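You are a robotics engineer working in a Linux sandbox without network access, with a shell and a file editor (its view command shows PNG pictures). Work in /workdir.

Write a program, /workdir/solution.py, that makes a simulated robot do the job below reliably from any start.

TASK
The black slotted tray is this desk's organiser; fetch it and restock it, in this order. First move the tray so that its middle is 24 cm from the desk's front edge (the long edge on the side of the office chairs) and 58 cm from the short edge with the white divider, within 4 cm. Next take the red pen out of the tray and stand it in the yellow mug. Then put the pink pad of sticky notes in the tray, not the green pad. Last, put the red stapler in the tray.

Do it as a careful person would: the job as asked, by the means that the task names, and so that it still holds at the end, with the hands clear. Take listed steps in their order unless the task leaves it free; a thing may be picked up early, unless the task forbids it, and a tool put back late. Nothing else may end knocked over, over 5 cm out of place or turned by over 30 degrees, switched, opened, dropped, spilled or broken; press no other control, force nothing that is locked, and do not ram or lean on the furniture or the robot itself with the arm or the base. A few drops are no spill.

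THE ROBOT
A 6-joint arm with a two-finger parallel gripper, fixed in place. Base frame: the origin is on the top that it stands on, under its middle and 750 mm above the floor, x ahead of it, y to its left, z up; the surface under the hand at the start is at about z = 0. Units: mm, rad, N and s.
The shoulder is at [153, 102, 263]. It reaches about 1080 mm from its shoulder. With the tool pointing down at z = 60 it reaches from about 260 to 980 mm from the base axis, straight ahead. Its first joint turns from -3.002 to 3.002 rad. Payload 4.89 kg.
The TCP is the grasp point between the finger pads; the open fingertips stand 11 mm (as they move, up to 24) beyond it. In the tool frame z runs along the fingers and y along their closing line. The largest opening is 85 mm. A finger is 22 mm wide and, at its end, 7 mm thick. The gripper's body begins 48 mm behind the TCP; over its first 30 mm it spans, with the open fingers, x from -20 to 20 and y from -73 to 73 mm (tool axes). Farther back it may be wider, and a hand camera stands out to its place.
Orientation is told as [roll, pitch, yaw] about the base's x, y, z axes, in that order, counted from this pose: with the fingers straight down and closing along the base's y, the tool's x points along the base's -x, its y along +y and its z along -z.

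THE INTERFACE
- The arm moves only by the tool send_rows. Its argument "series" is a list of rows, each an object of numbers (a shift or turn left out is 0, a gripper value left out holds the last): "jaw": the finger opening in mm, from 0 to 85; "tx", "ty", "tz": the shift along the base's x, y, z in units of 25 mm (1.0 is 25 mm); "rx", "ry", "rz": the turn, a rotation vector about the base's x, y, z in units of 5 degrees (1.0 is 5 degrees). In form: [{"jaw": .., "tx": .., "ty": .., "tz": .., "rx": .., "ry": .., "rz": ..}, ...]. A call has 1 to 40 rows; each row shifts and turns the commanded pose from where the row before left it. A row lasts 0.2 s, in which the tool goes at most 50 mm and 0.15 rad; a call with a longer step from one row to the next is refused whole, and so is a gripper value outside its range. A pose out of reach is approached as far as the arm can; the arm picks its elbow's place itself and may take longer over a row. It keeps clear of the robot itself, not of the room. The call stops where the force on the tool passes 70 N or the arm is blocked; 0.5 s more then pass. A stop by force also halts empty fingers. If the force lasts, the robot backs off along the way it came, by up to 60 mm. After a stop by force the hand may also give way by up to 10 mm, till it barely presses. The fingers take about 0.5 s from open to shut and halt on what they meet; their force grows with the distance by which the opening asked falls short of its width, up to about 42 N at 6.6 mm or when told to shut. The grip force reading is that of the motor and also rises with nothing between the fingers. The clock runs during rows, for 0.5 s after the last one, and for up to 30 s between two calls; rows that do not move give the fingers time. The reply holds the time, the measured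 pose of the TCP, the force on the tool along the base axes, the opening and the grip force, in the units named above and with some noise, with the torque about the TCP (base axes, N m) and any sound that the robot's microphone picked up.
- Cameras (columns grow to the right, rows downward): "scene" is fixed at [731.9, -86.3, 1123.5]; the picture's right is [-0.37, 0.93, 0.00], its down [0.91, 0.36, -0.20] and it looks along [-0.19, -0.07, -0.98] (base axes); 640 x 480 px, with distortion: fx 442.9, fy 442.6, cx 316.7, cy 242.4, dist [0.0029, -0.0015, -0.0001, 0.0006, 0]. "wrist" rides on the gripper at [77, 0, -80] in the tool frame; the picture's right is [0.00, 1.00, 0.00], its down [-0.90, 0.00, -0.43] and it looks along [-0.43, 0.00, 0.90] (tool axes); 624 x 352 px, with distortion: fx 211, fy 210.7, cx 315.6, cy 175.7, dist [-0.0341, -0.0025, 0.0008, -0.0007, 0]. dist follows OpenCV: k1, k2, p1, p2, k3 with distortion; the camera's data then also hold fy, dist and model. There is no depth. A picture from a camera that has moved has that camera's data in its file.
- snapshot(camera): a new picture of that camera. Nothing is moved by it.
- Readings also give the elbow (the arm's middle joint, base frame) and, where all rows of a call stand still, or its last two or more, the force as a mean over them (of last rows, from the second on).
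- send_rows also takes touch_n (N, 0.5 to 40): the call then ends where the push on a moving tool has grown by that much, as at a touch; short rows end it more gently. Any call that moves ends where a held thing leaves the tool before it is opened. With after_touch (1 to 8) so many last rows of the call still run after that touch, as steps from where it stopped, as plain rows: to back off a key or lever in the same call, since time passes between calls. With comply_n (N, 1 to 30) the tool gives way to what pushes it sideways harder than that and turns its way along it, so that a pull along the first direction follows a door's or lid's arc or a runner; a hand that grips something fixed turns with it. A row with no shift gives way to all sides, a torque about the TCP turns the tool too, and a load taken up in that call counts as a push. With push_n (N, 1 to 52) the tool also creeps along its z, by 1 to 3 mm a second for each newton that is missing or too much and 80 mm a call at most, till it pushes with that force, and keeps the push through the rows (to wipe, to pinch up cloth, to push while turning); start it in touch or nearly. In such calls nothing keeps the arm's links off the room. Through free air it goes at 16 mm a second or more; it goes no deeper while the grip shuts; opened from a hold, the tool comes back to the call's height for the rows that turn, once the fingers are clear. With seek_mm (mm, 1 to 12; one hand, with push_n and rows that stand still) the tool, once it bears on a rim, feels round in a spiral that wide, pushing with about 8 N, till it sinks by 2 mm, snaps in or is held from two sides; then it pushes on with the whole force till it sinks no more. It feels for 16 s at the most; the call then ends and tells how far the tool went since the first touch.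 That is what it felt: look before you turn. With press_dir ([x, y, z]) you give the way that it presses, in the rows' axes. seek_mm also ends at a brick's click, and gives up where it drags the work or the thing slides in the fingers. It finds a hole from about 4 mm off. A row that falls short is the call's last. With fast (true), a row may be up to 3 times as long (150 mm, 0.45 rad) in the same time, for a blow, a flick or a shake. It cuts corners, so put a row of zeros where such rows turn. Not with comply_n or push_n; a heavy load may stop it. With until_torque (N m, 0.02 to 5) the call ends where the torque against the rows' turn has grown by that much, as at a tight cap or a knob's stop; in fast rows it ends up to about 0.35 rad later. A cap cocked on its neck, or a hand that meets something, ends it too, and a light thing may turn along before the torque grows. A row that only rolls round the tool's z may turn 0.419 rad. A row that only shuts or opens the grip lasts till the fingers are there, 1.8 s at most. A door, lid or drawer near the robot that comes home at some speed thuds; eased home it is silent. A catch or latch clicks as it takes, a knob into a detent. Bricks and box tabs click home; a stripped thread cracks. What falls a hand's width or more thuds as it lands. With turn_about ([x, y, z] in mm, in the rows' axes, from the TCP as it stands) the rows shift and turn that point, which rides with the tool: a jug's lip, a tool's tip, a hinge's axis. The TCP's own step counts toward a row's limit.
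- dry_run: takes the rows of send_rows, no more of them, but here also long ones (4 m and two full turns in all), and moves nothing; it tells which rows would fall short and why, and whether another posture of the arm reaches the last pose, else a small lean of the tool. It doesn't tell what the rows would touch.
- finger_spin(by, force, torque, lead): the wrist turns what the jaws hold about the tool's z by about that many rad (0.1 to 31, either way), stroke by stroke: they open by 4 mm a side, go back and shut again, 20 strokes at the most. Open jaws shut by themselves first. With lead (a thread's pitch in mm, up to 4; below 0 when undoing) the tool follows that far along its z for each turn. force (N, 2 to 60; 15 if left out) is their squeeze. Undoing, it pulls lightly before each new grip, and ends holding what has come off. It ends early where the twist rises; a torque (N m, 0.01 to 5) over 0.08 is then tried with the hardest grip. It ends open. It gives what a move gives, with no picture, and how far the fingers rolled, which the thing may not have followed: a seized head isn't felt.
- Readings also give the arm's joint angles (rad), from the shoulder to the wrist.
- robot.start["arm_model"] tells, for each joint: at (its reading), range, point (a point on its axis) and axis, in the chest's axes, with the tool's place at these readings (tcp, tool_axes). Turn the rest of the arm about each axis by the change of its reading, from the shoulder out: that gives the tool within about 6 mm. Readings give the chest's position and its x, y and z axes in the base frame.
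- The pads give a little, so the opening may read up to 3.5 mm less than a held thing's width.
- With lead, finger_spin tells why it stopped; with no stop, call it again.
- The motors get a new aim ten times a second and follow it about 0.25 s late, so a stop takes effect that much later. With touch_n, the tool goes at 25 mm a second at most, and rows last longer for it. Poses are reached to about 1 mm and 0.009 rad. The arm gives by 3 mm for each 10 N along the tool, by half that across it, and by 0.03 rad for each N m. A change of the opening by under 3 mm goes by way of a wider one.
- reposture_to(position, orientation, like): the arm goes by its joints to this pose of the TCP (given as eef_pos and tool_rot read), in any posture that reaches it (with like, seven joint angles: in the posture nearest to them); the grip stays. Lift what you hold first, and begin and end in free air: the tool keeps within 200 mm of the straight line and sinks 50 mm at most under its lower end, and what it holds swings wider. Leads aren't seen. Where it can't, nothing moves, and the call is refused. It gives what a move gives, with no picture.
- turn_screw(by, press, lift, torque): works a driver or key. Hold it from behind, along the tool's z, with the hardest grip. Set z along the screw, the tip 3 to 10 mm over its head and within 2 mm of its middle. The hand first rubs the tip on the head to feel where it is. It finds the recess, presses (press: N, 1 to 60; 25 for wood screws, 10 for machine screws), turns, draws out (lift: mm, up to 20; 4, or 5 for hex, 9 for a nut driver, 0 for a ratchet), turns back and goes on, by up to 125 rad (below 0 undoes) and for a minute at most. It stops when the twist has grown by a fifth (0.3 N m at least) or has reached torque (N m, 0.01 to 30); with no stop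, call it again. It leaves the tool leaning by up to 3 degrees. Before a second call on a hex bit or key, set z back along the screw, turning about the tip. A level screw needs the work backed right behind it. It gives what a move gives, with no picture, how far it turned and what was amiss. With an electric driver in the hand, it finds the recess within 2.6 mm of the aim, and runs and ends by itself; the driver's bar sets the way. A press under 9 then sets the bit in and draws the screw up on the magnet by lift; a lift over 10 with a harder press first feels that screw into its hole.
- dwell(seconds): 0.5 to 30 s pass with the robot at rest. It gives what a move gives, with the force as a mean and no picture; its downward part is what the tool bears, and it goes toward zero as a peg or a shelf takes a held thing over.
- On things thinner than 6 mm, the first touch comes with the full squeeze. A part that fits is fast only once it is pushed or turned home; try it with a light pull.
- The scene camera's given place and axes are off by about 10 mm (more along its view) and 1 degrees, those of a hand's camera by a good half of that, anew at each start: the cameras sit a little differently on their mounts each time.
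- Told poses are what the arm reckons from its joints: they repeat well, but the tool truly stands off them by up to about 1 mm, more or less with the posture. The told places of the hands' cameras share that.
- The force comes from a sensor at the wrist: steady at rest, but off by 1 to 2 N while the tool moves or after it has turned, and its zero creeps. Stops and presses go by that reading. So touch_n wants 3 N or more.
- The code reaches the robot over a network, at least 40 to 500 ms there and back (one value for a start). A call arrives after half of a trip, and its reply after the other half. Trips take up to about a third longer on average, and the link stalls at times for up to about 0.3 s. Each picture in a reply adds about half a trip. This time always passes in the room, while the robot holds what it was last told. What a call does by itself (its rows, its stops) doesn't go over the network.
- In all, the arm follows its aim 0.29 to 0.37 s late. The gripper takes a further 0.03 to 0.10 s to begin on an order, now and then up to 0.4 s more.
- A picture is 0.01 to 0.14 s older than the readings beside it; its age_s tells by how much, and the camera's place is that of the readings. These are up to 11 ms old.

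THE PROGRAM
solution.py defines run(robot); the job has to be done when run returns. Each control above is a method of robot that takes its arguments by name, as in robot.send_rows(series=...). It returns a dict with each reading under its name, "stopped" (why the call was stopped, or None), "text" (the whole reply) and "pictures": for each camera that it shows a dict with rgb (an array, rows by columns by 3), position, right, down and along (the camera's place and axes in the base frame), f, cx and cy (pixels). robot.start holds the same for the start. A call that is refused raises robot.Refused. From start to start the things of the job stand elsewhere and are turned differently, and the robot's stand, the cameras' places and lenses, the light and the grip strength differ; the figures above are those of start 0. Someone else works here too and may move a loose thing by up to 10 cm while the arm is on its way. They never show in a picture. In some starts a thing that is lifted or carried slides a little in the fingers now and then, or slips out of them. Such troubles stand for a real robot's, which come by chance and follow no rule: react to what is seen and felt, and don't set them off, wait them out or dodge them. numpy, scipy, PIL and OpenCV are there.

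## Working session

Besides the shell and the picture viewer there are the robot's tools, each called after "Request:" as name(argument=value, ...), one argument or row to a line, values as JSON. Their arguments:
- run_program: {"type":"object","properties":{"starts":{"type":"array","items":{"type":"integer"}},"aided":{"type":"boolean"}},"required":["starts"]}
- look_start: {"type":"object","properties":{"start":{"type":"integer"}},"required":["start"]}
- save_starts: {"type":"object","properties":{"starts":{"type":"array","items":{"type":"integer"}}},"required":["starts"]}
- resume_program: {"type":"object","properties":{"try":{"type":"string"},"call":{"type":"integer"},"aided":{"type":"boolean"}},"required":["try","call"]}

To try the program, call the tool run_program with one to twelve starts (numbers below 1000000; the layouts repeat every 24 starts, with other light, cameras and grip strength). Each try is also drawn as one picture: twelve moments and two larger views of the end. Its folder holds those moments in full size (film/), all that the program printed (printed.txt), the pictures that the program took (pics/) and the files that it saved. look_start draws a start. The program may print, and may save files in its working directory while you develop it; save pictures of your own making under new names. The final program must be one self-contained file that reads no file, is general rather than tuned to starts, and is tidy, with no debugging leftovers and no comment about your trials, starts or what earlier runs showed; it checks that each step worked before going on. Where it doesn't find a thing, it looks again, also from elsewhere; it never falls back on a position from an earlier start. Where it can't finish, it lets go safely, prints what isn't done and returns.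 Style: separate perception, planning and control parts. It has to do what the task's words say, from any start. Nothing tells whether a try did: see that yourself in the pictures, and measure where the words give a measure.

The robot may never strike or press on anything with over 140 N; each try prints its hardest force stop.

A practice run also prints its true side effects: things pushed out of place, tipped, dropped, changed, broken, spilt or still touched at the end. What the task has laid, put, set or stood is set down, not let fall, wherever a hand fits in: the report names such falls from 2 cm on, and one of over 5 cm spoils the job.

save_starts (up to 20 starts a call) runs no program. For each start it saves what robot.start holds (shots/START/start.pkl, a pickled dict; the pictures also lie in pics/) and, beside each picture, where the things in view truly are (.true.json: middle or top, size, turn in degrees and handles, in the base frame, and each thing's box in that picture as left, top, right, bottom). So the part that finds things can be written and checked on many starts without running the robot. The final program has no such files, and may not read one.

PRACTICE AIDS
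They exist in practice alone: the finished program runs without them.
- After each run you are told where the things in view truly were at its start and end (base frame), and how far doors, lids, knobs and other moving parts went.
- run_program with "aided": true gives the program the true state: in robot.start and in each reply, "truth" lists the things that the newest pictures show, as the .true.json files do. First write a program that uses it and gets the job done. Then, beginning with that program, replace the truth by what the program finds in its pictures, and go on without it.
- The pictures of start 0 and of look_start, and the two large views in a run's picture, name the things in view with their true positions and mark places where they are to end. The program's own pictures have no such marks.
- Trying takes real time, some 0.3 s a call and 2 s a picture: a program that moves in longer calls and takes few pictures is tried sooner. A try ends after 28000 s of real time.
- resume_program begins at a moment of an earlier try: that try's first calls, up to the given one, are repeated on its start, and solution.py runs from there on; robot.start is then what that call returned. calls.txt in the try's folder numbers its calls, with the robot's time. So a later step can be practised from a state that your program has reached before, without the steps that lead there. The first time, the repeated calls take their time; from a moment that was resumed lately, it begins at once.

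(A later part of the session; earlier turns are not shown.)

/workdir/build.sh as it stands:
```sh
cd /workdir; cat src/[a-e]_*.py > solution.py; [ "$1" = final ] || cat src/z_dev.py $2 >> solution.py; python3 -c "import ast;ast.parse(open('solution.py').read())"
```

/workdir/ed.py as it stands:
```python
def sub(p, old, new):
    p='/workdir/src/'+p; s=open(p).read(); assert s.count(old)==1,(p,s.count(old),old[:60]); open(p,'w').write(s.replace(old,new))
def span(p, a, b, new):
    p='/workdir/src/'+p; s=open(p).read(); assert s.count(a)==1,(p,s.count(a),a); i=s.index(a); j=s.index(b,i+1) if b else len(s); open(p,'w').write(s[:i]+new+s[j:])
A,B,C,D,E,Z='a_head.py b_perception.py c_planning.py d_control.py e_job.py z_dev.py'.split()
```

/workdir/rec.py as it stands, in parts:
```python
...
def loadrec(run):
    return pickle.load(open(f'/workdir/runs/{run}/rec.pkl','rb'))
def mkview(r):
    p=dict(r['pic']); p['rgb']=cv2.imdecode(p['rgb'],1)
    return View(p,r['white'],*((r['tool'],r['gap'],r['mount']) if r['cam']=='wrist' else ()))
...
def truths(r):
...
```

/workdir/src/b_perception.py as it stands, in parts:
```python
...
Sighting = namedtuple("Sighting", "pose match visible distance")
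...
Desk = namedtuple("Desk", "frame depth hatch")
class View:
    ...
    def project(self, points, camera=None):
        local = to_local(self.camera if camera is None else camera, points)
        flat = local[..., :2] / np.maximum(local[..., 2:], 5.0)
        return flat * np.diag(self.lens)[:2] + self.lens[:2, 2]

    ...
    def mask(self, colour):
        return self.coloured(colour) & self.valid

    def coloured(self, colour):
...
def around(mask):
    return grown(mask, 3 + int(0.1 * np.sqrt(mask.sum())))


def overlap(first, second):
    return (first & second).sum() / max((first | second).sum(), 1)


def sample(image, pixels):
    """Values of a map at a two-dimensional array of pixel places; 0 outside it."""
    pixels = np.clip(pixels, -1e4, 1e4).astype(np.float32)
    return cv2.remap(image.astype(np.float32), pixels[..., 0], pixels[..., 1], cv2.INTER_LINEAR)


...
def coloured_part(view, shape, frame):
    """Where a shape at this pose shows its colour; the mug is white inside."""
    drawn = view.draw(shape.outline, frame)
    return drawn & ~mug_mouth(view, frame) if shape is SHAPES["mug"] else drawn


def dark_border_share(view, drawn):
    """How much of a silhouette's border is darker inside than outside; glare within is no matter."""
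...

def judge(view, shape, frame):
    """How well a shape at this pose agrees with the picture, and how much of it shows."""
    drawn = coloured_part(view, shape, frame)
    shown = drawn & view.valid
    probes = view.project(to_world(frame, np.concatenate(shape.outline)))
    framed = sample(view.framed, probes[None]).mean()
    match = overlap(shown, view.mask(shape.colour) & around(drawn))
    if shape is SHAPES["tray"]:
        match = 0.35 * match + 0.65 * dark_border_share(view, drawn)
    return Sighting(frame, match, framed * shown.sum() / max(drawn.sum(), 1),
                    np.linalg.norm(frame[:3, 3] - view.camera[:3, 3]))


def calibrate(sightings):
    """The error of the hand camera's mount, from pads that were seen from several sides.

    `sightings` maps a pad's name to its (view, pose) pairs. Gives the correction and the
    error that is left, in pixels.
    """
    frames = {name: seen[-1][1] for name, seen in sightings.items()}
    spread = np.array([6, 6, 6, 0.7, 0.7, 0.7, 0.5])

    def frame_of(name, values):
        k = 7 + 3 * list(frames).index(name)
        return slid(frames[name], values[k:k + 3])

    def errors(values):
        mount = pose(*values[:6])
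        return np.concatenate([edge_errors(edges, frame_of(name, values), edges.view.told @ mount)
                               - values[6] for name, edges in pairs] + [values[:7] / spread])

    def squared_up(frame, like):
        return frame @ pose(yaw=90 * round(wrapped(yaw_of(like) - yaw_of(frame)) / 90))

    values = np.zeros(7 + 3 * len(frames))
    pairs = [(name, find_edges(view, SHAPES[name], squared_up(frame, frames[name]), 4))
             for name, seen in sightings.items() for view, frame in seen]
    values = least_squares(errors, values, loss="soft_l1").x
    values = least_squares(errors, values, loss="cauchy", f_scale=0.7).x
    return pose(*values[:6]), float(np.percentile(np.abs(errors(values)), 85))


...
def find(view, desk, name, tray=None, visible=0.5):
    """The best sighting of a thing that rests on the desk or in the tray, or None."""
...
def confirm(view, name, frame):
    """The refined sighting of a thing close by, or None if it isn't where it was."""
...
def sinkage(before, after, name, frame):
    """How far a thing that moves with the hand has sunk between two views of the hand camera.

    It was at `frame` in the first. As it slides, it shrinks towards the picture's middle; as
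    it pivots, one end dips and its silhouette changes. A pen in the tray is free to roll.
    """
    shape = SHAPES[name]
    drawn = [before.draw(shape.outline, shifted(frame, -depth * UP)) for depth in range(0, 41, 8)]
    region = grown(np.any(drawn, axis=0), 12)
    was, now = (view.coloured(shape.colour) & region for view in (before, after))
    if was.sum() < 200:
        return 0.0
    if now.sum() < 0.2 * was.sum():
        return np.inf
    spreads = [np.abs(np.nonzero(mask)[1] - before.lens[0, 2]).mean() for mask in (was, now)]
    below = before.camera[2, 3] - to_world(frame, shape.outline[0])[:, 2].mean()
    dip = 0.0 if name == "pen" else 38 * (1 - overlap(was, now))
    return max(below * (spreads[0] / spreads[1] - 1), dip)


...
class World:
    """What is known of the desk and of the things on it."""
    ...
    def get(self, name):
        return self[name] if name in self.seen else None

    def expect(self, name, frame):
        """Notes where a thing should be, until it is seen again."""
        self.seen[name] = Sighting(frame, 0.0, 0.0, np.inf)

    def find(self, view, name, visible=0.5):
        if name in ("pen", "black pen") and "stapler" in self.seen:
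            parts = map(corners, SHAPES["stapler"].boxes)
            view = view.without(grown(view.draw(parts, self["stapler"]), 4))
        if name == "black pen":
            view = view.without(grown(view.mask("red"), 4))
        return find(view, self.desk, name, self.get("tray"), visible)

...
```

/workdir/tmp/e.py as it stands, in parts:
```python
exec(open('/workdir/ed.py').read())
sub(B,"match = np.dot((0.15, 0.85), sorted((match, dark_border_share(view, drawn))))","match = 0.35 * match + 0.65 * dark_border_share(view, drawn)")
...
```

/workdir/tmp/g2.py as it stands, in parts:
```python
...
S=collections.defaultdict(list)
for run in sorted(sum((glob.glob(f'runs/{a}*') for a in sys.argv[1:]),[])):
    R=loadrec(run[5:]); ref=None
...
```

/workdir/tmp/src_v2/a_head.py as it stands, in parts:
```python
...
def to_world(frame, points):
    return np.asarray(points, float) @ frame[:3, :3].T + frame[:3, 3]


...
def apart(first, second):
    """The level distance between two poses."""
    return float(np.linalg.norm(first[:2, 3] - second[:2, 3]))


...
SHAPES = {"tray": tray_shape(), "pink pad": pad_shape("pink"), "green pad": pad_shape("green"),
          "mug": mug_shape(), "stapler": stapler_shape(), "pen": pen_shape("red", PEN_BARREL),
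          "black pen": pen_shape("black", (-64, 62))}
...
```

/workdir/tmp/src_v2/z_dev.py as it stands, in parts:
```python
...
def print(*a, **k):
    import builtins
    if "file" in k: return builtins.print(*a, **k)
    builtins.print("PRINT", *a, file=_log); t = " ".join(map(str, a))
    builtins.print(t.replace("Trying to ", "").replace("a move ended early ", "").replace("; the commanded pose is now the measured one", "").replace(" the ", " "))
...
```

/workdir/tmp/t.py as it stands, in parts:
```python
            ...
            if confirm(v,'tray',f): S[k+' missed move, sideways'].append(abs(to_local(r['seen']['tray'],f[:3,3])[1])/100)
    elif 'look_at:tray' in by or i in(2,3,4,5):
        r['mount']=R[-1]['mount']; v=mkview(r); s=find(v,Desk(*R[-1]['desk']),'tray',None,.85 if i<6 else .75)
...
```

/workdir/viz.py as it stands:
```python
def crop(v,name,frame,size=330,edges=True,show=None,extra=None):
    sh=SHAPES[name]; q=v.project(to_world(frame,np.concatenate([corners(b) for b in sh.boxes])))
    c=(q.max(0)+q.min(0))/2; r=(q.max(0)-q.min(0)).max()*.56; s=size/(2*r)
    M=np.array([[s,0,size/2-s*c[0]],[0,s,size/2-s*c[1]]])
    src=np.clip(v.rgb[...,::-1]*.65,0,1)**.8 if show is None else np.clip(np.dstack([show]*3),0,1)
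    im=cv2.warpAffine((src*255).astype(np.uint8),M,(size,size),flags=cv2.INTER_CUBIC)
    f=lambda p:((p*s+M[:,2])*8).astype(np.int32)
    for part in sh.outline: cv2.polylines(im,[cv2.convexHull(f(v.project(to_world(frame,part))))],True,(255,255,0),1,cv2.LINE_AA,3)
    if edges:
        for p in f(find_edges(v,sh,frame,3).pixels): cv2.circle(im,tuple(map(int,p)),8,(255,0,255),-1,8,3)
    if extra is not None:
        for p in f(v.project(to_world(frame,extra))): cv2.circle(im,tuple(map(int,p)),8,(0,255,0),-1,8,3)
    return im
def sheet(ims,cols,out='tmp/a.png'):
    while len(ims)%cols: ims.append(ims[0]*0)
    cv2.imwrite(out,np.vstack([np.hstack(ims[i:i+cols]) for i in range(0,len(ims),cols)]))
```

Request:
run_program(
  starts=[47,52,53,54,55,56,57,58,59,60,61,62],
  aided=true,
)

```text
start 47: the program ran to its end; ended at 412 s after 288 calls; force stops 0; side effects: none; picture: runs/021_start47/film.png
truly, at the start (base frame, mm): letter tray middle [735.0, -198.0, 33.0], turned 45.0 degrees; spare desk top [548.0, -258.0, 0.0], turned -45.0 degrees; pen middle [735.0, -198.0, 9.0], turned -45.0 degrees; mug middle [485.0, 121.0, 48.0], turned -43.0 degrees; sticky notes middle [820.0, -503.0, 5.0], turned -126.0 degrees; letter tray top [735.0, -198.0, 4.0], turned 45.0 degrees; stapler middle [658.0, -701.0, 16.0], turned -22.0 degrees
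truly, at the end (base frame, mm): letter tray middle [374.0, -215.0, 33.0], turned 41.0 degrees; spare desk top [548.0, -258.0, 0.0], turned -45.0 degrees; pen middle [461.0, 156.0, 75.0], turned -70.0 degrees; mug middle [485.0, 121.0, 48.0], turned -43.0 degrees; sticky notes middle [291.0, -196.0, 9.0], turned 131.0 degrees; letter tray top [374.0, -215.0, 4.0], turned 41.0 degrees; stapler middle [427.0, -276.0, 20.0], turned -139.0 degrees; stapler arm middle [425.0, -277.0, 45.0], turned to -0.0 degrees (shut 0.0, open 9.0); sticky notes middle [516.0, -516.0, 5.0], turned -45.0 degrees
truly, parts that move: stapler arm turns from 0 (shut) to 9 (open) degrees: -0 at the start, -0 to -0 on the way, -0 at the end; cable flap turns from 0 (shut) to 88 (open) degrees: 37 at the start, 37 to 37 on the way, 37 at the end
put pink pad in tray: pink pad is not between fingers.
The job is done.

start 52: the program ran to its end; ended at 340 s after 240 calls; force stops 0; side effects: none; picture: runs/021_start52/film.png
truly, at the start (base frame, mm): letter tray middle [692.0, -296.0, 33.0], turned 45.0 degrees; spare desk top [513.0, -293.0, 0.0], turned -45.0 degrees; pen middle [692.0, -296.0, 9.0], turned -45.0 degrees; mug middle [433.0, 96.0, 48.0], turned 105.0 degrees; sticky notes middle [477.0, -462.0, 5.0], turned 3.0 degrees; letter tray top [692.0, -296.0, 4.0], turned 45.0 degrees; stapler middle [605.0, -551.0, 16.0], turned -81.0 degrees
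truly, at the end (base frame, mm): letter tray middle [354.0, -249.0, 33.0], turned 25.0 degrees; spare desk top [513.0, -293.0, 0.0], turned -45.0 degrees; pen middle [421.0, 96.0, 75.0], turned -49.0 degrees; mug middle [433.0, 96.0, 48.0], turned 105.0 degrees; sticky notes middle [326.0, -187.0, 9.0], turned 25.0 degrees; letter tray top [354.0, -249.0, 4.0], turned 25.0 degrees; stapler middle [390.0, -323.0, 20.0], turned 25.0 degrees; stapler arm middle [391.0, -322.0, 45.0], turned to -0.0 degrees (shut 0.0, open 9.0); sticky notes middle [473.0, -614.0, 5.0], turned -45.0 degrees
truly, parts that move: stapler arm turns from 0 (shut) to 9 (open) degrees: -0 at the start, -0 to -0 on the way, -0 at the end; cable flap turns from 0 (shut) to 88 (open) degrees: 37 at the start, 37 to 37 on the way, 37 at the end
put stapler in tray: stapler is not between fingers.
The job is done.

start 53: the program ran to its end; ended at 471 s after 328 calls; force stops 0; side effects: none; picture: runs/021_start53/film.png
truly, at the start (base frame, mm): letter tray middle [665.0, -268.0, 33.0], turned 45.0 degrees; spare desk top [477.0, -329.0, 0.0], turned -45.0 degrees; pen middle [665.0, -268.0, 9.0], turned -45.0 degrees; mug middle [454.0, 104.0, 48.0], turned -157.0 degrees; sticky notes middle [723.0, -544.0, 5.0], turned -141.0 degrees; letter tray top [665.0, -268.0, 4.0], turned 45.0 degrees; stapler middle [629.0, -676.0, 16.0], turned 22.0 degrees; sticky notes middle [446.0, -586.0, 5.0], turned -45.0 degrees
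truly, at the end (base frame, mm): letter tray middle [318.0, -297.0, 33.0], turned 53.0 degrees; spare desk top [477.0, -329.0, 0.0], turned -45.0 degrees; pen middle [456.0, 129.0, 76.0], turned -54.0 degrees; mug middle [454.0, 104.0, 48.0], turned -157.0 degrees; sticky notes middle [262.0, -255.0, 9.0], turned 143.0 degrees; letter tray top [318.0, -297.0, 4.0], turned 53.0 degrees; stapler middle [380.0, -347.0, 20.0], turned -127.0 degrees; stapler arm middle [379.0, -348.0, 45.0], turned to -0.0 degrees (shut 0.0, open 9.0); sticky notes middle [446.0, -586.0, 5.0], turned -45.0 degrees
truly, parts that move: stapler arm turns from 0 (shut) to 9 (open) degrees: -0 at the start, -0 to 2.1 on the way, -0 at the end; cable flap turns from 0 (shut) to 88 (open) degrees: 37 at the start, 37 to 37 on the way, 37 at the end
put pink pad in tray: pink pad has slid in fingers.
put stapler in tray: stapler has slid in fingers.
put stapler in tray: stapler has slid in fingers.
The job is done.

start 54: the program ran to its end; ended at 362 s after 270 calls; force stops 0; side effects: none; picture: runs/021_start54/film.png
truly, at the start (base frame, mm): letter tray middle [569.0, -173.0, 33.0], turned 45.0 degrees; spare desk top [477.0, -258.0, 0.0], turned -45.0 degrees; pen middle [569.0, -173.0, 9.0], turned -45.0 degrees; mug middle [416.0, 255.0, 48.0], turned -69.0 degrees; sticky notes middle [414.0, -575.0, 5.0], turned -10.0 degrees; letter tray top [569.0, -173.0, 4.0], turned 45.0 degrees; stapler middle [699.0, -447.0, 16.0], turned 36.0 degrees
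truly, at the end (base frame, mm): letter tray middle [304.0, -218.0, 33.0], turned 10.0 degrees; spare desk top [477.0, -258.0, 0.0], turned -45.0 degrees; pen middle [391.0, 288.0, 76.0], turned -36.0 degrees; mug middle [416.0, 255.0, 48.0], turned -69.0 degrees; sticky notes middle [328.0, -144.0, 9.0], turned 10.0 degrees; letter tray top [304.0, -218.0, 4.0], turned 10.0 degrees; stapler middle [328.0, -297.0, 20.0], turned 9.0 degrees; stapler arm middle [329.0, -296.0, 45.0], turned to -0.0 degrees (shut 0.0, open 9.0); sticky notes middle [350.0, -491.0, 5.0], turned -45.0 degrees
truly, parts that move: stapler arm turns from 0 (shut) to 9 (open) degrees: -0 at the start, -0 to -0 on the way, -0 at the end; cable flap turns from 0 (shut) to 88 (open) degrees: 37 at the start, 37 to 37 on the way, 37 at the end
stand red pen in mug: pen slipped out of fingers.
The job is done.

start 55: the program ran to its end; ended at 415 s after 250 calls; force stops 0; side effects: none; picture: runs/021_start55/film.png
truly, at the start (base frame, mm): letter tray middle [726.0, -207.0, 33.0], turned 45.0 degrees; spare desk top [513.0, -293.0, 0.0], turned -45.0 degrees; pen middle [726.0, -207.0, 9.0], turned -45.0 degrees; mug middle [429.0, 107.0, 48.0], turned 72.0 degrees; sticky notes middle [721.0, -472.0, 5.0], turned -36.0 degrees; letter tray top [726.0, -207.0, 4.0], turned 45.0 degrees; stapler middle [553.0, -720.0, 16.0], turned 151.0 degrees
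truly, at the end (base frame, mm): letter tray middle [349.0, -248.0, 33.0], turned 57.0 degrees; spare desk top [513.0, -293.0, 0.0], turned -45.0 degrees; pen middle [408.0, 109.0, 76.0], turned -49.0 degrees; mug middle [429.0, 107.0, 48.0], turned 72.0 degrees; sticky notes middle [291.0, -211.0, 9.0], turned -33.0 degrees; letter tray top [349.0, -248.0, 4.0], turned 57.0 degrees; stapler middle [417.0, -293.0, 20.0], turned 57.0 degrees; stapler arm middle [418.0, -291.0, 45.0], turned to -0.0 degrees (shut 0.0, open 9.0); sticky notes middle [507.0, -525.0, 5.0], turned -45.0 degrees
truly, parts that move: stapler arm turns from 0 (shut) to 9 (open) degrees: -0 at the start, -0 to -0 on the way, -0 at the end; cable flap turns from 0 (shut) to 88 (open) degrees: 37 at the start, 37 to 37 on the way, 37 at the end
The job is done.

start 56: the program ran to its end; ended at 330 s after 243 calls; force stops 0; side effects: none; picture: runs/021_start56/film.png
truly, at the start (base frame, mm): letter tray middle [627.0, -230.0, 33.0], turned 45.0 degrees; spare desk top [513.0, -293.0, 0.0], turned -45.0 degrees; pen middle [627.0, -230.0, 9.0], turned -45.0 degrees; mug middle [530.0, 156.0, 48.0], turned -18.0 degrees; sticky notes middle [524.0, -667.0, 5.0], turned 104.0 degrees; letter tray top [627.0, -230.0, 4.0], turned 45.0 degrees; stapler middle [672.0, -653.0, 16.0], turned 154.0 degrees
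truly, at the end (base frame, mm): letter tray middle [345.0, -258.0, 33.0], turned 53.0 degrees; spare desk top [513.0, -293.0, 0.0], turned -45.0 degrees; pen middle [495.0, 178.0, 75.0], turned -43.0 degrees; mug middle [530.0, 156.0, 48.0], turned -18.0 degrees; sticky notes middle [289.0, -218.0, 9.0], turned 53.0 degrees; letter tray top [345.0, -258.0, 4.0], turned 53.0 degrees; stapler middle [410.0, -308.0, 20.0], turned 54.0 degrees; stapler arm middle [411.0, -307.0, 45.0], turned to -0.0 degrees (shut 0.0, open 9.0); sticky notes middle [408.0, -549.0, 5.0], turned -45.0 degrees
truly, parts that move: stapler arm turns from 0 (shut) to 9 (open) degrees: -0 at the start, -0 to -0 on the way, -0 at the end; cable flap turns from 0 (shut) to 88 (open) degrees: 37 at the start, 37 to 37 on the way, 37 at the end
The job is done.

start 57: the program ran to its end; ended at 529 s after 355 calls; force stops 0; side effects: none; picture: runs/021_start57/film.png
truly, at the start (base frame, mm): letter tray middle [678.0, -256.0, 33.0], turned 45.0 degrees; spare desk top [548.0, -258.0, 0.0], turned -45.0 degrees; pen middle [678.0, -256.0, 9.0], turned -45.0 degrees; mug middle [616.0, 106.0, 48.0], turned -70.0 degrees; sticky notes middle [598.0, -504.0, 5.0], turned -100.0 degrees; letter tray top [678.0, -256.0, 4.0], turned 45.0 degrees; stapler middle [785.0, -533.0, 16.0], turned -149.0 degrees
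truly, at the end (base frame, mm): letter tray middle [378.0, -215.0, 33.0], turned 45.0 degrees; spare desk top [548.0, -258.0, 0.0], turned -45.0 degrees; pen middle [592.0, 138.0, 75.0], turned -43.0 degrees; mug middle [616.0, 106.0, 48.0], turned -70.0 degrees; sticky notes middle [330.0, -168.0, 9.0], turned -136.0 degrees; letter tray top [378.0, -215.0, 4.0], turned 45.0 degrees; stapler middle [436.0, -276.0, 20.0], turned 44.0 degrees; stapler arm middle [437.0, -275.0, 45.0], turned to -0.0 degrees (shut 0.0, open 9.0); sticky notes middle [458.0, -574.0, 5.0], turned -45.0 degrees
truly, parts that move: stapler arm turns from 0 (shut) to 9 (open) degrees: -0 at the start, -0 to -0 on the way, -0 at the end; cable flap turns from 0 (shut) to 88 (open) degrees: 37 at the start, 37 to 37 on the way, 37 at the end
move tray to its place: tray has slid in fingers.
stand red pen in mug: (stopped in row 1: held thing left tool).
The job is done.

start 58: the program ran to its end; ended at 410 s after 266 calls; force stops 0; side effects: none; picture: runs/021_start58/film.png
truly, at the start (base frame, mm): letter tray middle [755.0, -178.0, 33.0], turned 45.0 degrees; spare desk top [548.0, -258.0, 0.0], turned -45.0 degrees; pen middle [755.0, -178.0, 9.0], turned -45.0 degrees; mug middle [566.0, 139.0, 48.0], turned -24.0 degrees; sticky notes middle [639.0, -370.0, 5.0], turned -125.0 degrees; letter tray top [755.0, -178.0, 4.0], turned 45.0 degrees; stapler middle [837.0, -493.0, 16.0], turned -123.0 degrees; sticky notes middle [536.0, -496.0, 5.0], turned -45.0 degrees
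truly, at the end (base frame, mm): letter tray middle [374.0, -214.0, 33.0], turned 41.0 degrees; spare desk top [548.0, -258.0, 0.0], turned -45.0 degrees; pen middle [532.0, 164.0, 76.0], turned -46.0 degrees; mug middle [566.0, 139.0, 48.0], turned -24.0 degrees; sticky notes middle [329.0, -162.0, 9.0], turned -139.0 degrees; letter tray top [374.0, -214.0, 4.0], turned 41.0 degrees; stapler middle [427.0, -275.0, 20.0], turned -139.0 degrees; stapler arm middle [426.0, -276.0, 45.0], turned to -0.0 degrees (shut 0.0, open 9.0); sticky notes middle [536.0, -496.0, 5.0], turned -45.0 degrees
truly, parts that move: stapler arm turns from 0 (shut) to 9 (open) degrees: -0 at the start, -0 to 0.4 on the way, -0 at the end; cable flap turns from 0 (shut) to 88 (open) degrees: 37 at the start, 37 to 37 on the way, 37 at the end
The job is done.

start 59: the program ran to its end; ended at 494 s after 313 calls; force stops 0; side effects: none; picture: runs/021_start59/film.png
truly, at the start (base frame, mm): letter tray middle [744.0, -119.0, 33.0], turned 45.0 degrees; spare desk top [513.0, -223.0, 0.0], turned -45.0 degrees; pen middle [744.0, -119.0, 10.0], turned -45.0 degrees; mug middle [476.0, 195.0, 48.0], turned -5.0 degrees; sticky notes middle [596.0, -264.0, 5.0], turned -14.0 degrees; letter tray top [744.0, -119.0, 5.0], turned 45.0 degrees; stapler middle [666.0, -581.0, 16.0], turned -108.0 degrees
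truly, at the end (base frame, mm): letter tray middle [353.0, -176.0, 33.0], turned 73.0 degrees; spare desk top [513.0, -223.0, 0.0], turned -45.0 degrees; pen middle [442.0, 212.0, 75.0], turned -48.0 degrees; mug middle [476.0, 195.0, 48.0], turned -5.0 degrees; sticky notes middle [327.0, -172.0, 9.0], turned -17.0 degrees; letter tray top [353.0, -176.0, 4.0], turned 73.0 degrees; stapler middle [427.0, -202.0, 20.0], turned -107.0 degrees; stapler arm middle [427.0, -204.0, 45.0], turned to -0.0 degrees (shut 0.0, open 9.0); sticky notes middle [525.0, -437.0, 5.0], turned -45.0 degrees
truly, parts that move: stapler arm turns from 0 (shut) to 9 (open) degrees: -0 at the start, -0 to -0 on the way, -0 at the end; cable flap turns from 0 (shut) to 88 (open) degrees: 37 at the start, 37 to 37 on the way, 37 at the end
put pink pad in tray: pink pad is not between fingers.
The job is done.

start 60: the program ran to its end; ended at 402 s after 251 calls; force stops 0; side effects: none; picture: runs/021_start60/film.png
truly, at the start (base frame, mm): letter tray middle [645.0, -249.0, 33.0], turned 45.0 degrees; spare desk top [513.0, -293.0, 0.0], turned -45.0 degrees; pen middle [645.0, -249.0, 9.0], turned -45.0 degrees; mug middle [349.0, 144.0, 48.0], turned 98.0 degrees; sticky notes middle [747.0, -513.0, 5.0], turned 177.0 degrees; letter tray top [645.0, -249.0, 4.0], turned 45.0 degrees; stapler middle [581.0, -588.0, 16.0], turned -114.0 degrees; sticky notes middle [426.0, -567.0, 5.0], turned -45.0 degrees; stapler arm middle [581.0, -589.0, 41.0], turned to -0.0 degrees (shut 0.0, open 9.0)
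truly, at the end (base frame, mm): letter tray middle [349.0, -250.0, 33.0], turned 57.0 degrees; spare desk top [513.0, -293.0, 0.0], turned -45.0 degrees; pen middle [334.0, 143.0, 75.0], turned -45.0 degrees; mug middle [349.0, 144.0, 48.0], turned 98.0 degrees; sticky notes middle [292.0, -212.0, 9.0], turned 147.0 degrees; letter tray top [349.0, -250.0, 4.0], turned 57.0 degrees; stapler middle [416.0, -293.0, 20.0], turned -123.0 degrees; stapler arm middle [415.0, -294.0, 45.0], turned to -0.0 degrees (shut 0.0, open 9.0); sticky notes middle [426.0, -567.0, 5.0], turned -45.0 degrees
truly, parts that move: stapler arm turns from 0 (shut) to 9 (open) degrees: -0 at the start, -0 to -0 on the way, -0 at the end; cable flap turns from 0 (shut) to 88 (open) degrees: 37 at the start, 37 to 37 on the way, 37 at the end
The job is done.

start 61: the program ran to its end; ended at 572 s after 377 calls; force stops 0; side effects: none; picture: runs/021_start61/film.png
truly, at the start (base frame, mm): letter tray middle [723.0, -211.0, 33.0], turned 45.0 degrees; spare desk top [513.0, -293.0, 0.0], turned -45.0 degrees; pen middle [723.0, -211.0, 9.0], turned -45.0 degrees; mug middle [478.0, 216.0, 48.0], turned 73.0 degrees; sticky notes middle [704.0, -515.0, 5.0], turned 92.0 degrees; letter tray top [723.0, -211.0, 4.0], turned 45.0 degrees; stapler middle [872.0, -520.0, 16.0], turned 117.0 degrees
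truly, at the end (base frame, mm): letter tray middle [347.0, -250.0, 33.0], turned 58.0 degrees; spare desk top [513.0, -293.0, 0.0], turned -45.0 degrees; pen middle [669.0, -118.0, 6.0], turned -48.0 degrees; mug middle [478.0, 216.0, 48.0], turned 73.0 degrees; sticky notes middle [704.0, -515.0, 5.0], turned 92.0 degrees; letter tray top [347.0, -250.0, 4.0], turned 58.0 degrees; stapler middle [872.0, -520.0, 16.0], turned 117.0 degrees
truly, parts that move: stapler arm turns from 0 (shut) to 9 (open) degrees: -0 at the start, -0 to -0 on the way, -0 at the end; cable flap turns from 0 (shut) to 88 (open) degrees: 37 at the start, 37 to 37 on the way, 37 at the end
stand red pen in mug: pen slipped out of fingers.
stand red pen in mug: pen is no longer where it was.
stand red pen in mug: (stopped in row 16: held thing left tool).
stand red pen in mug: pen is no longer where it was.
stand red pen in mug: pen is no longer where it was.
stand red pen in mug: pen is no longer where it was.
stand red pen in mug: pen is no longer where it was.
stand red pen in mug: pen is no longer where it was.
stand red pen in mug: pen is no longer where it was.
Stopping: could not stand red pen in mug.
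Not done: stand red pen in mug; put pink pad in tray; put stapler in tray.

start 62: the program ran to its end; ended at 345 s after 248 calls; force stops 0; side effects: none; picture: runs/021_start62/film.png
truly, at the start (base frame, mm): letter tray middle [629.0, -304.0, 33.0], turned 45.0 degrees; spare desk top [513.0, -293.0, 0.0], turned -45.0 degrees; pen middle [629.0, -304.0, 9.0], turned -45.0 degrees; mug middle [513.0, -69.0, 48.0], turned 39.0 degrees; sticky notes middle [569.0, -522.0, 5.0], turned 37.0 degrees; letter tray top [629.0, -304.0, 4.0], turned 45.0 degrees; stapler middle [751.0, -592.0, 16.0], turned -72.0 degrees; sticky notes middle [410.0, -622.0, 5.0], turned -45.0 degrees; stapler arm middle [752.0, -594.0, 41.0], turned to -0.0 degrees (shut 0.0, open 9.0)
truly, at the end (base frame, mm): letter tray middle [348.0, -247.0, 33.0], turned 58.0 degrees; spare desk top [513.0, -293.0, 0.0], turned -45.0 degrees; pen middle [482.0, -63.0, 76.0], turned -47.0 degrees; mug middle [513.0, -69.0, 48.0], turned 39.0 degrees; sticky notes middle [290.0, -211.0, 9.0], turned 58.0 degrees; letter tray top [348.0, -247.0, 4.0], turned 58.0 degrees; stapler middle [415.0, -291.0, 20.0], turned -123.0 degrees; stapler arm middle [414.0, -293.0, 45.0], turned to -0.0 degrees (shut 0.0, open 9.0); sticky notes middle [410.0, -622.0, 5.0], turned -45.0 degrees
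truly, parts that move: stapler arm turns from 0 (shut) to 9 (open) degrees: -0 at the start, -0 to -0 on the way, -0 at the end; cable flap turns from 0 (shut) to 88 (open) degrees: 37 at the start, 37 to 37 on the way, 37 at the end
The job is done.
```

```bash
cd /workdir && ./ev 021; ./lg 021_start61 "approach pen" 300 150 | grep -E "PRINT|SLID|^confirm|^locate pen|take:|approach:" | head -36; grep -h "^confirm" runs/021_*/log.txt | awk '{m=substr($(NF-1),3)+0; if (m<0.8) print}' | sort | tr '\n' ';' | sed 's/confirm //g'
```

```text
021_start47 MOVE:stickynotes96@249.8
021_start52 MOVE:stapler93@258.6
021_start53 sunk:pink20/4 sunk:stap28/33 sunk:stap24/35 sunk:stap0/9 sunk:stap1/10 sunk:stap1/11
021_start54
021_start55
021_start56 sunk:tray7/8
021_start57 sunk:tray8/11 sunk:peninf/37 sunk:pen0/6 sunk:pen2/38 sunk:pen1/37 sunk:pen-0/13 sunk:pen2/14 sunk:pen1/14 sunk:pen2/14
021_start58 sunk:tray7/8 sunk:tray7/10 sunk:tray7/11
021_start59 MOVE:stickynotes51@347.4
021_start60
021_start61 DRY DRY DRY
021_start62
snap 24 w take:pen<stand_pen<see_to 
confirm pen m=0.84 d=0.3
snap 25 w take:pen<stand_pen<see_to 
confirm pen m=0.88 d=1.3
send n=3 t=179.7 (493,-309,57.3 [0,0,-33]) gap=0 g=32 F=[-0.2,-0.1,-0.5] [0.01,-0.02,0] T:SLID pen [-2,-1,24] [529,-334,14,-34,73] 
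PRINT Trying to stand the red pen in the mug: the pen slipped out of the fingers.
locate pen (529.3,-334.6,0 y-32) [ 0.64 1. 293.96] 
snap 35 w approach:pen<g:approach 
snap 36 w approach:pen<g:approach 
snap 37 w take:pen<transfer:pen<set_aside:pen 
confirm pen m=0.67 d=0.3
snap 38 w take:pen<transfer:pen<set_aside:pen 
confirm pen m=0.65 d=1.5
send n=3 t=258 (681,-335,24 [0,0,-32]) gap=30.4 g=0 F=[-0.1,-0.5,-0.3] T:SLID pen [1,0,8] [679,-334,6,-33,72] 
locate pen (679.8,-334.5,0 y-32.2) [ 0.5 1. 293.64] 
snap 47 w approach:pen<g:approach 
snap 48 w take:pen<stand_pen<see_to 
confirm pen m=0.57 d=0.3
PRINT Trying to stand the red pen in the mug: the pen is no longer where it was.
locate pen (680,-334.6,0 y-32.4) [ 0.51 1. 293.27] 
snap 51 w approach:pen<g:approach 
snap 52 w take:pen<stand_pen<see_to 
confirm pen m=0.64 d=0.3
snap 53 w take:pen<stand_pen<see_to 
confirm pen m=0.64 d=0.5
send n=21 t=341.4 (598,8,41.8 [0,0,-45]) gap=0 g=30 F=[-0.4,0.9,0] [-0.14,0,0.01] row 16: the held thing left the to T:SLID pen [-98,-40,18] [669,-118
PRINT Trying to stand the red pen in the mug: a move ended early (stopped in row 16: the held thing left the tool; the commanded pose is now the measu
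locate pen (669.9,-120.1,0 y-47.1) [ 0.61 1. 294.81] 
snap 64 w approach:pen<g:approach 
snap 65 w take:pen<stand_pen<see_to 
confirm pen m=0.58 d=0.1
PRINT Trying to stand the red pen in the mug: the pen is no longer where it was.
locate pen (669.7,-119.6,0 y-47.4) [ 0.58 1. 293.66] 
snap 68 w approach:pen<g:approach 
snap 69 w take:pen<stand_pen<see_to 
confirm pen m=0.57 d=0.3
pen m=0.56 d=0.3;pen m=0.57 d=0.2;pen m=0.57 d=0.3;pen m=0.57 d=0.3;pen m=0.58 d=0.1;pen m=0.58 d=0.4;pen m=0.59 d=0.2;pen m=0.63 d=0.7;pen m=0.64 d=0.3;pen m=0.64 d=0.5;pen m=0.64 d=0.7;pen m=0.65 d=1.5;pen m=0.67 d=0.3;pen m=0.67 d=0.4;pen m=0.71 d=0.1;pink pad m=0.00 d=0.0;pink pad m=0.25 d=7.8;stapler m=0.00 d=0.0;tray m=0.74 d=3.0;tray m=0.78 d=0.6;tray m=0.78 d=0.9;tray m=0.78 d=2.7;tray m=0.78 d=3.1;tray m=0.79 d=0.8;
```

```bash
cd /workdir && ./lg 021_start57 "approach pen" 300 170 | grep -E "PRINT|SLID|^sunk pen.*true [0-9][0-9]|^approach pen|updated" | head -20; ./lg 021_start53 "approach pink" 300 170 | grep -B2 -E "^sunk pink pad 20|^sunk stapler . true 9" | head;  ./lg 021_start53 "approach pink" 300 170 | grep "^approach"; grep -B1 -E "^sunk pen (2 true 38|-0 true 13|inf)" runs/021_start57/log.txt | grep snap | cut -c1-9
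```

```text
approach pen (381.2,-215.6,4 y-45.7) -> ((351,-184,28.9 [0,0,-46]),30,11,(710,26,57.9 [0,0,-45]),(741.1,-4.9,30 y-45.2)) mark (378.2,-216.4,0 y-45.2) [10.7s]
send n=3 t=243 (509,-307,58.4 [0,0,-46]) gap=10.8 g=0 F=[-0.5,-0.4,-0.7] T:SLID pen [-4,-4,17] [537,-341,21,-45,53] 
snap 44 w carry:pen<stand_pen<see_to T:SLID pen [-1,0,8] [538,-342,13,-43,54]
sunk pen inf true 37 
PRINT Trying to stand the red pen in the mug: a move ended early (stopped in row 1: the held thing left the tool; the commanded pose is now the measured one).
approach pen (544.5,-347,0 y-45) -> None mark (378.2,-216.4,0 y-45.2) [2.5s]
approach pen (541.2,-343.9,0 y-43.7) -> ((541,-344,24.9 [0,0,-44]),30,4,(691,-344,57.9 [0,0,-44]),(691.2,-343.9,0 y-43.7)) mark (378.2,-216.4,0 y-45.2) [3.1s]
send n=5 t=291.6 (616,-404,57.8 [0,0,-43]) gap=10 g=36 F=[-0.4,-0.2,-0.5] [0,-0.05,0] T:SLID pen [13,1,16] [603,-392,29,-43,59] 
sunk pen 2 true 38 
sunk pen 1 true 37 
send n=13 {touch_n: 4} t=298.1 (691,-344,27.6 [0,0,-44]) gap=10 g=36 F=[0.2,0.7,1] [-0.12,0.04,0.01] row 13: the force on the tool chan T:SLID pen [1,-1,-7] [677,-332,6,-
approach pen (681.4,-333.8,0 y-43.8) -> ((650,-303,24.9 [0,0,-44]),30,5,(710,27,57.9 [0,0,-45]),(741.2,-4.6,30 y-45.2)) mark (378.2,-216.4,0 y-45.2) [7.8s]
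send n=7 t=345 (680,-199,58.3 [0,0,-46]) gap=9.6 g=36 F=[-0.5,-0.2,-0.3] [0.01,-0.07,-0.01] T:SLID pen [1,0,4] [707,-227,35,-46,54] 
sunk pen -0 true 13 
sunk pen 2 true 14 
sunk pen 1 true 14 
sunk pen 2 true 14 
snap 67 w updated<aim_pen<stand_pen 
snap 68 w updated<aim_pen<stand_pen 
send n=3 t=372.2 (607,127,122.2 [-1,74,-46]) gap=29.5 g=0 F=[-0.4,0.5,0.4] T:SLID pen [-1,-2,8] [592,138,75,-43,80] 
send n=12 t=268.6 (262,-256,48.6 [0,0,-127]) gap=76 g=26 F=[0.6,3.8,-0.1] [-0.56,0.02,0.11] 
snap 56 w carry:pink pad<transfer:pink pad<stock:pink pad 
sunk pink pad 20 true 4 
--
send n=2 t=429.2 (488,-423,59.7 [-15,0,-127]) gap=35.2 g=26 F=[-0.3,-0.1,-2.6] [0.03,-0.04,-0.03] 
snap 84 w carry:stapler<transfer:stapler<stock:stapler 
sunk stapler 0 true 9 
approach pink pad (723,-543.6,0 y129) -> ((723,-544,15.4 [0,0,-51]),85,7,(262,-256,48.4 [0,0,-127]),(261.8,-255.6,4 y53)) mark (303.7,-284.7,0 y-45) [10.3s]
approach pink pad (261.6,-255.6,4 y143.3) -> ((263,-256,20.8 [0,8,-37]),85,2,(263,-256,33.8 [0,8,-37]),(261.8,-255.6,4 y143)) mark (303.7,-284.7,0 y-45) [2.6s]
approach stapler (629,-675.6,0 y-158.2) -> ((629,-676,25.4 [0,0,22]),62,5,(382,-346,58.4 [0,0,-127]),(381.6,-345.9,4 y53)) mark (303.7,-284.7,0 y-45) [8.2s]
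approach stapler (582.5,-497.3,0 y53) -> ((583,-497,25.4 [0,0,-127]),62,4,(382,-346,58.4 [0,0,-127]),(381.6,-345.9,4 y53)) mark (303.7,-284.7,0 y-45) [3.8s]
approach stapler (485.2,-421.3,0 y53.1) -> ((489,-424,31.3 [-15,0,-127]),62,4,(382,-346,58.4 [0,0,-127]),(381.6,-345.9,4 y53)) mark (303.7,-284.7,0 y-45) [18.3s]
snap 44 w
snap 54 w
snap 63 w
```

```bash
cd /workdir && cat > tmp/t1.py <<'E'
exec(open('/workdir/rec.py').read())
ims=[]
R=loadrec('021_start61')
for k in (46,48,65):
    r=R[k]; v=mkview(r); f=R[k+1 if k==46 else k]['seen']['pen']
    ims+= [crop(v,'pen',f,220,edges=False),crop(v,'pen',f,220,edges=False,show=v.mask('red')*1.)]
R=loadrec('021_start53')
for k in (50,55,56):
    r=R[k]; v=mkview(r); f=r['tool']@r['held']
    ims+= [crop(v,'pink pad',f,220,edges=False),crop(v,'pink pad',f,220,edges=False,show=v.coloured('pink')*1.)]
sheet(ims,6)
E
python3 tmp/t1.py
```

```text
(no output)
```

View /workdir/tmp/a.png

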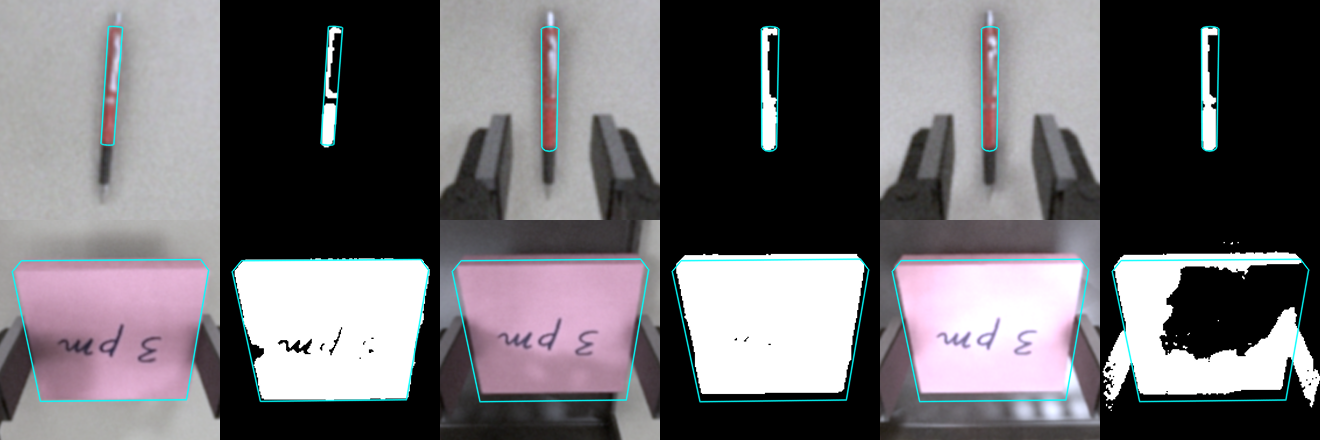

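```bash
cd /workdir && cat > tmp/e1.py <<'EOF'
exec(open('/workdir/ed.py').read())
sub(B,'''def overlap(first, second):''','''def filled(mask):
    """The convex hull of a mask."""
    canvas = mask.astype(np.uint8)
    return cv2.fillConvexPoly(canvas, cv2.convexHull(cv2.findNonZero(canvas)), 1) > 0


def overlap(first, second):''')
span(B,'def judge(view','def calibrate','''def judge(view, shape, frame):
    """How well a shape at this pose agrees with the picture, and how much of it shows.

    Holes in a thing's colour, as from glare or the pen's clip, don't count against it.
    """
    drawn = coloured_part(view, shape, frame)
    shown, found = drawn & view.valid, view.mask(shape.colour) & around(drawn)
    probes = view.project(to_world(frame, np.concatenate(shape.outline)))
    framed = sample(view.framed, probes[None]).mean()
    match = overlap(shown, found)
    if shape is SHAPES["tray"]:
        match = 0.35 * match + 0.65 * dark_border_share(view, drawn)
    elif shape is not SHAPES["mug"] and match > 0.3:
        match = overlap(shown, found | (filled(found & shown) & shown))
    return Sighting(frame, match, framed * shown.sum() / max(drawn.sum(), 1),
                    np.linalg.norm(frame[:3, 3] - view.camera[:3, 3]))


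''')
sub(B,'''    It was at `frame` in the first. As it slides, it shrinks towards the picture's middle; as
    it pivots, one end dips and its silhouette changes. A pen in the tray is free to roll.
''','''    It was at `frame` in the first. As it slides, it shrinks towards the picture's middle. The
    stapler can also pivot, so that one end dips; that shows as a change of its silhouette.
''')
sub(B,'''dip = 0.0 if name == "pen" else 38 * (1 - overlap(was, now))''','''dip = 40 * (1 - overlap(was, now)) if name == "stapler" else 0.0''')
EOF
python3 tmp/e1.py && sh build.sh; cat > findtest.py <<'E'
# findtest.py RUNPREFIX.. : close-up finds against truth
exec(open('/workdir/rec.py').read())
import collections
S=collections.defaultdict(list); miss=[]
for run in sorted(sum((glob.glob(f'runs/{a}*') for a in sys.argv[1:]),[])):
    for k,r in enumerate(loadrec(run[5:])):
        by=[b for b in r['by'] if b.startswith(('look_at:','approach:','take:'))]
        if not by or r['cam']!='wrist': continue
        kind,name=by[0].split(':'); T=truths(r).get(name)
        if name in('tray',) or T is None: continue
        w=World(Desk(*r['desk']))
        for n,f in r['seen'].items(): w.expect(n,f)
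        v=mkview(r); tag=f"{run[6:8]}_{run.split('start')[1]}/{k}"
        if kind=='take':
            if apart(T,w[name])>8: 
                if confirm(v,name,w[name]): miss.append('FALSE'+name+tag)
                continue
            s=confirm(v,name,w[name])
        else: s=w.find(v,name)
        if s is None: miss.append(kind+':'+name+tag); continue
        S[name,kind].append((round(s.match,2),round(apart(s.pose,T),1),tag))
for k,x in sorted(S.items()): print(k,len(x),'match',*[f"{a}:{c}" for a,b,c in sorted(x)[:2]],'err',*[f"{b}:{c}" for a,b,c in sorted(x,key=lambda e:-e[1])[:2]])
print('miss',miss[:25])
E
(python3 findtest.py 021 > tmp/r1.txt & python3 findtest.py 019 020_start5 020_start4[0-6] > tmp/r2.txt; wait; cat tmp/r1.txt tmp/r2.txt)
```

```text
('mug', 'look_at') 86 match 0.65:21_62/32 0.66:21_62/75 err 5.3:21_57/18 5.3:21_57/69
('pen', 'approach') 26 match 0.85:21_61/35 0.86:21_54/29 err 8.2:21_57/47 6.4:21_61/35
('pen', 'look_at') 25 match 0.78:21_61/62 0.79:21_61/82 err 4.1:21_57/57 3.7:21_55/24
('pen', 'take') 41 match 0.84:21_61/48 0.84:21_61/69 err 4.9:21_57/60 4.3:21_57/50
('pink pad', 'approach') 14 match 0.97:21_47/52 0.98:21_47/47 err 2.0:21_57/71 1.9:21_55/44
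('pink pad', 'look_at') 37 match 0.94:21_59/75 0.95:21_47/83 err 2.1:21_60/71 2.0:21_59/75
('pink pad', 'take') 26 match 0.95:21_47/54 0.97:21_54/45 err 2.1:21_57/72 1.9:21_55/45
('stapler', 'approach') 14 match 0.95:21_53/80 0.96:21_53/66 err 2.5:21_53/80 1.9:21_55/57
('stapler', 'look_at') 38 match 0.94:21_62/73 0.94:21_56/64 err 3.0:21_55/69 3.0:21_55/75
('stapler', 'take') 27 match 0.94:21_53/75 0.95:21_58/69 err 4.3:21_53/75 2.4:21_53/82
miss []
('mug', 'look_at') 121 match 0.63:20_44/36 0.64:19_20/20 err 4.2:19_20/12 4.1:19_20/60
('pen', 'approach') 27 match 0.83:20_50/40 0.85:19_28/22 err 5.3:19_20/22 3.4:19_10/44
('pen', 'look_at') 27 match 0.79:19_10/61 0.83:19_25/38 err 4.4:19_20/21 3.3:19_10/43
('pen', 'take') 26 match 0.76:19_25/40 0.81:19_12/26 err 4.5:20_50/41 4.3:19_25/40
('pink pad', 'approach') 25 match 0.97:19_35/86 0.98:20_45/47 err 1.8:19_20/38 1.8:20_42/42
('pink pad', 'look_at') 68 match 0.94:20_45/77 0.95:20_45/59 err 2.1:20_45/49 2.1:20_50/83
('pink pad', 'take') 21 match 0.93:20_43/41 0.94:19_19/41 err 1.9:20_45/51 1.8:19_28/38
('stapler', 'approach') 30 match 0.96:19_12/65 0.96:19_25/71 err 2.2:19_20/50 2.2:19_22/50
('stapler', 'look_at') 70 match 0.93:20_40/58 0.93:20_40/62 err 2.2:19_20/58 2.2:19_22/49
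('stapler', 'take') 29 match 0.94:19_25/72 0.94:19_12/66 err 4.1:19_12/66 4.1:19_25/77
miss []
```

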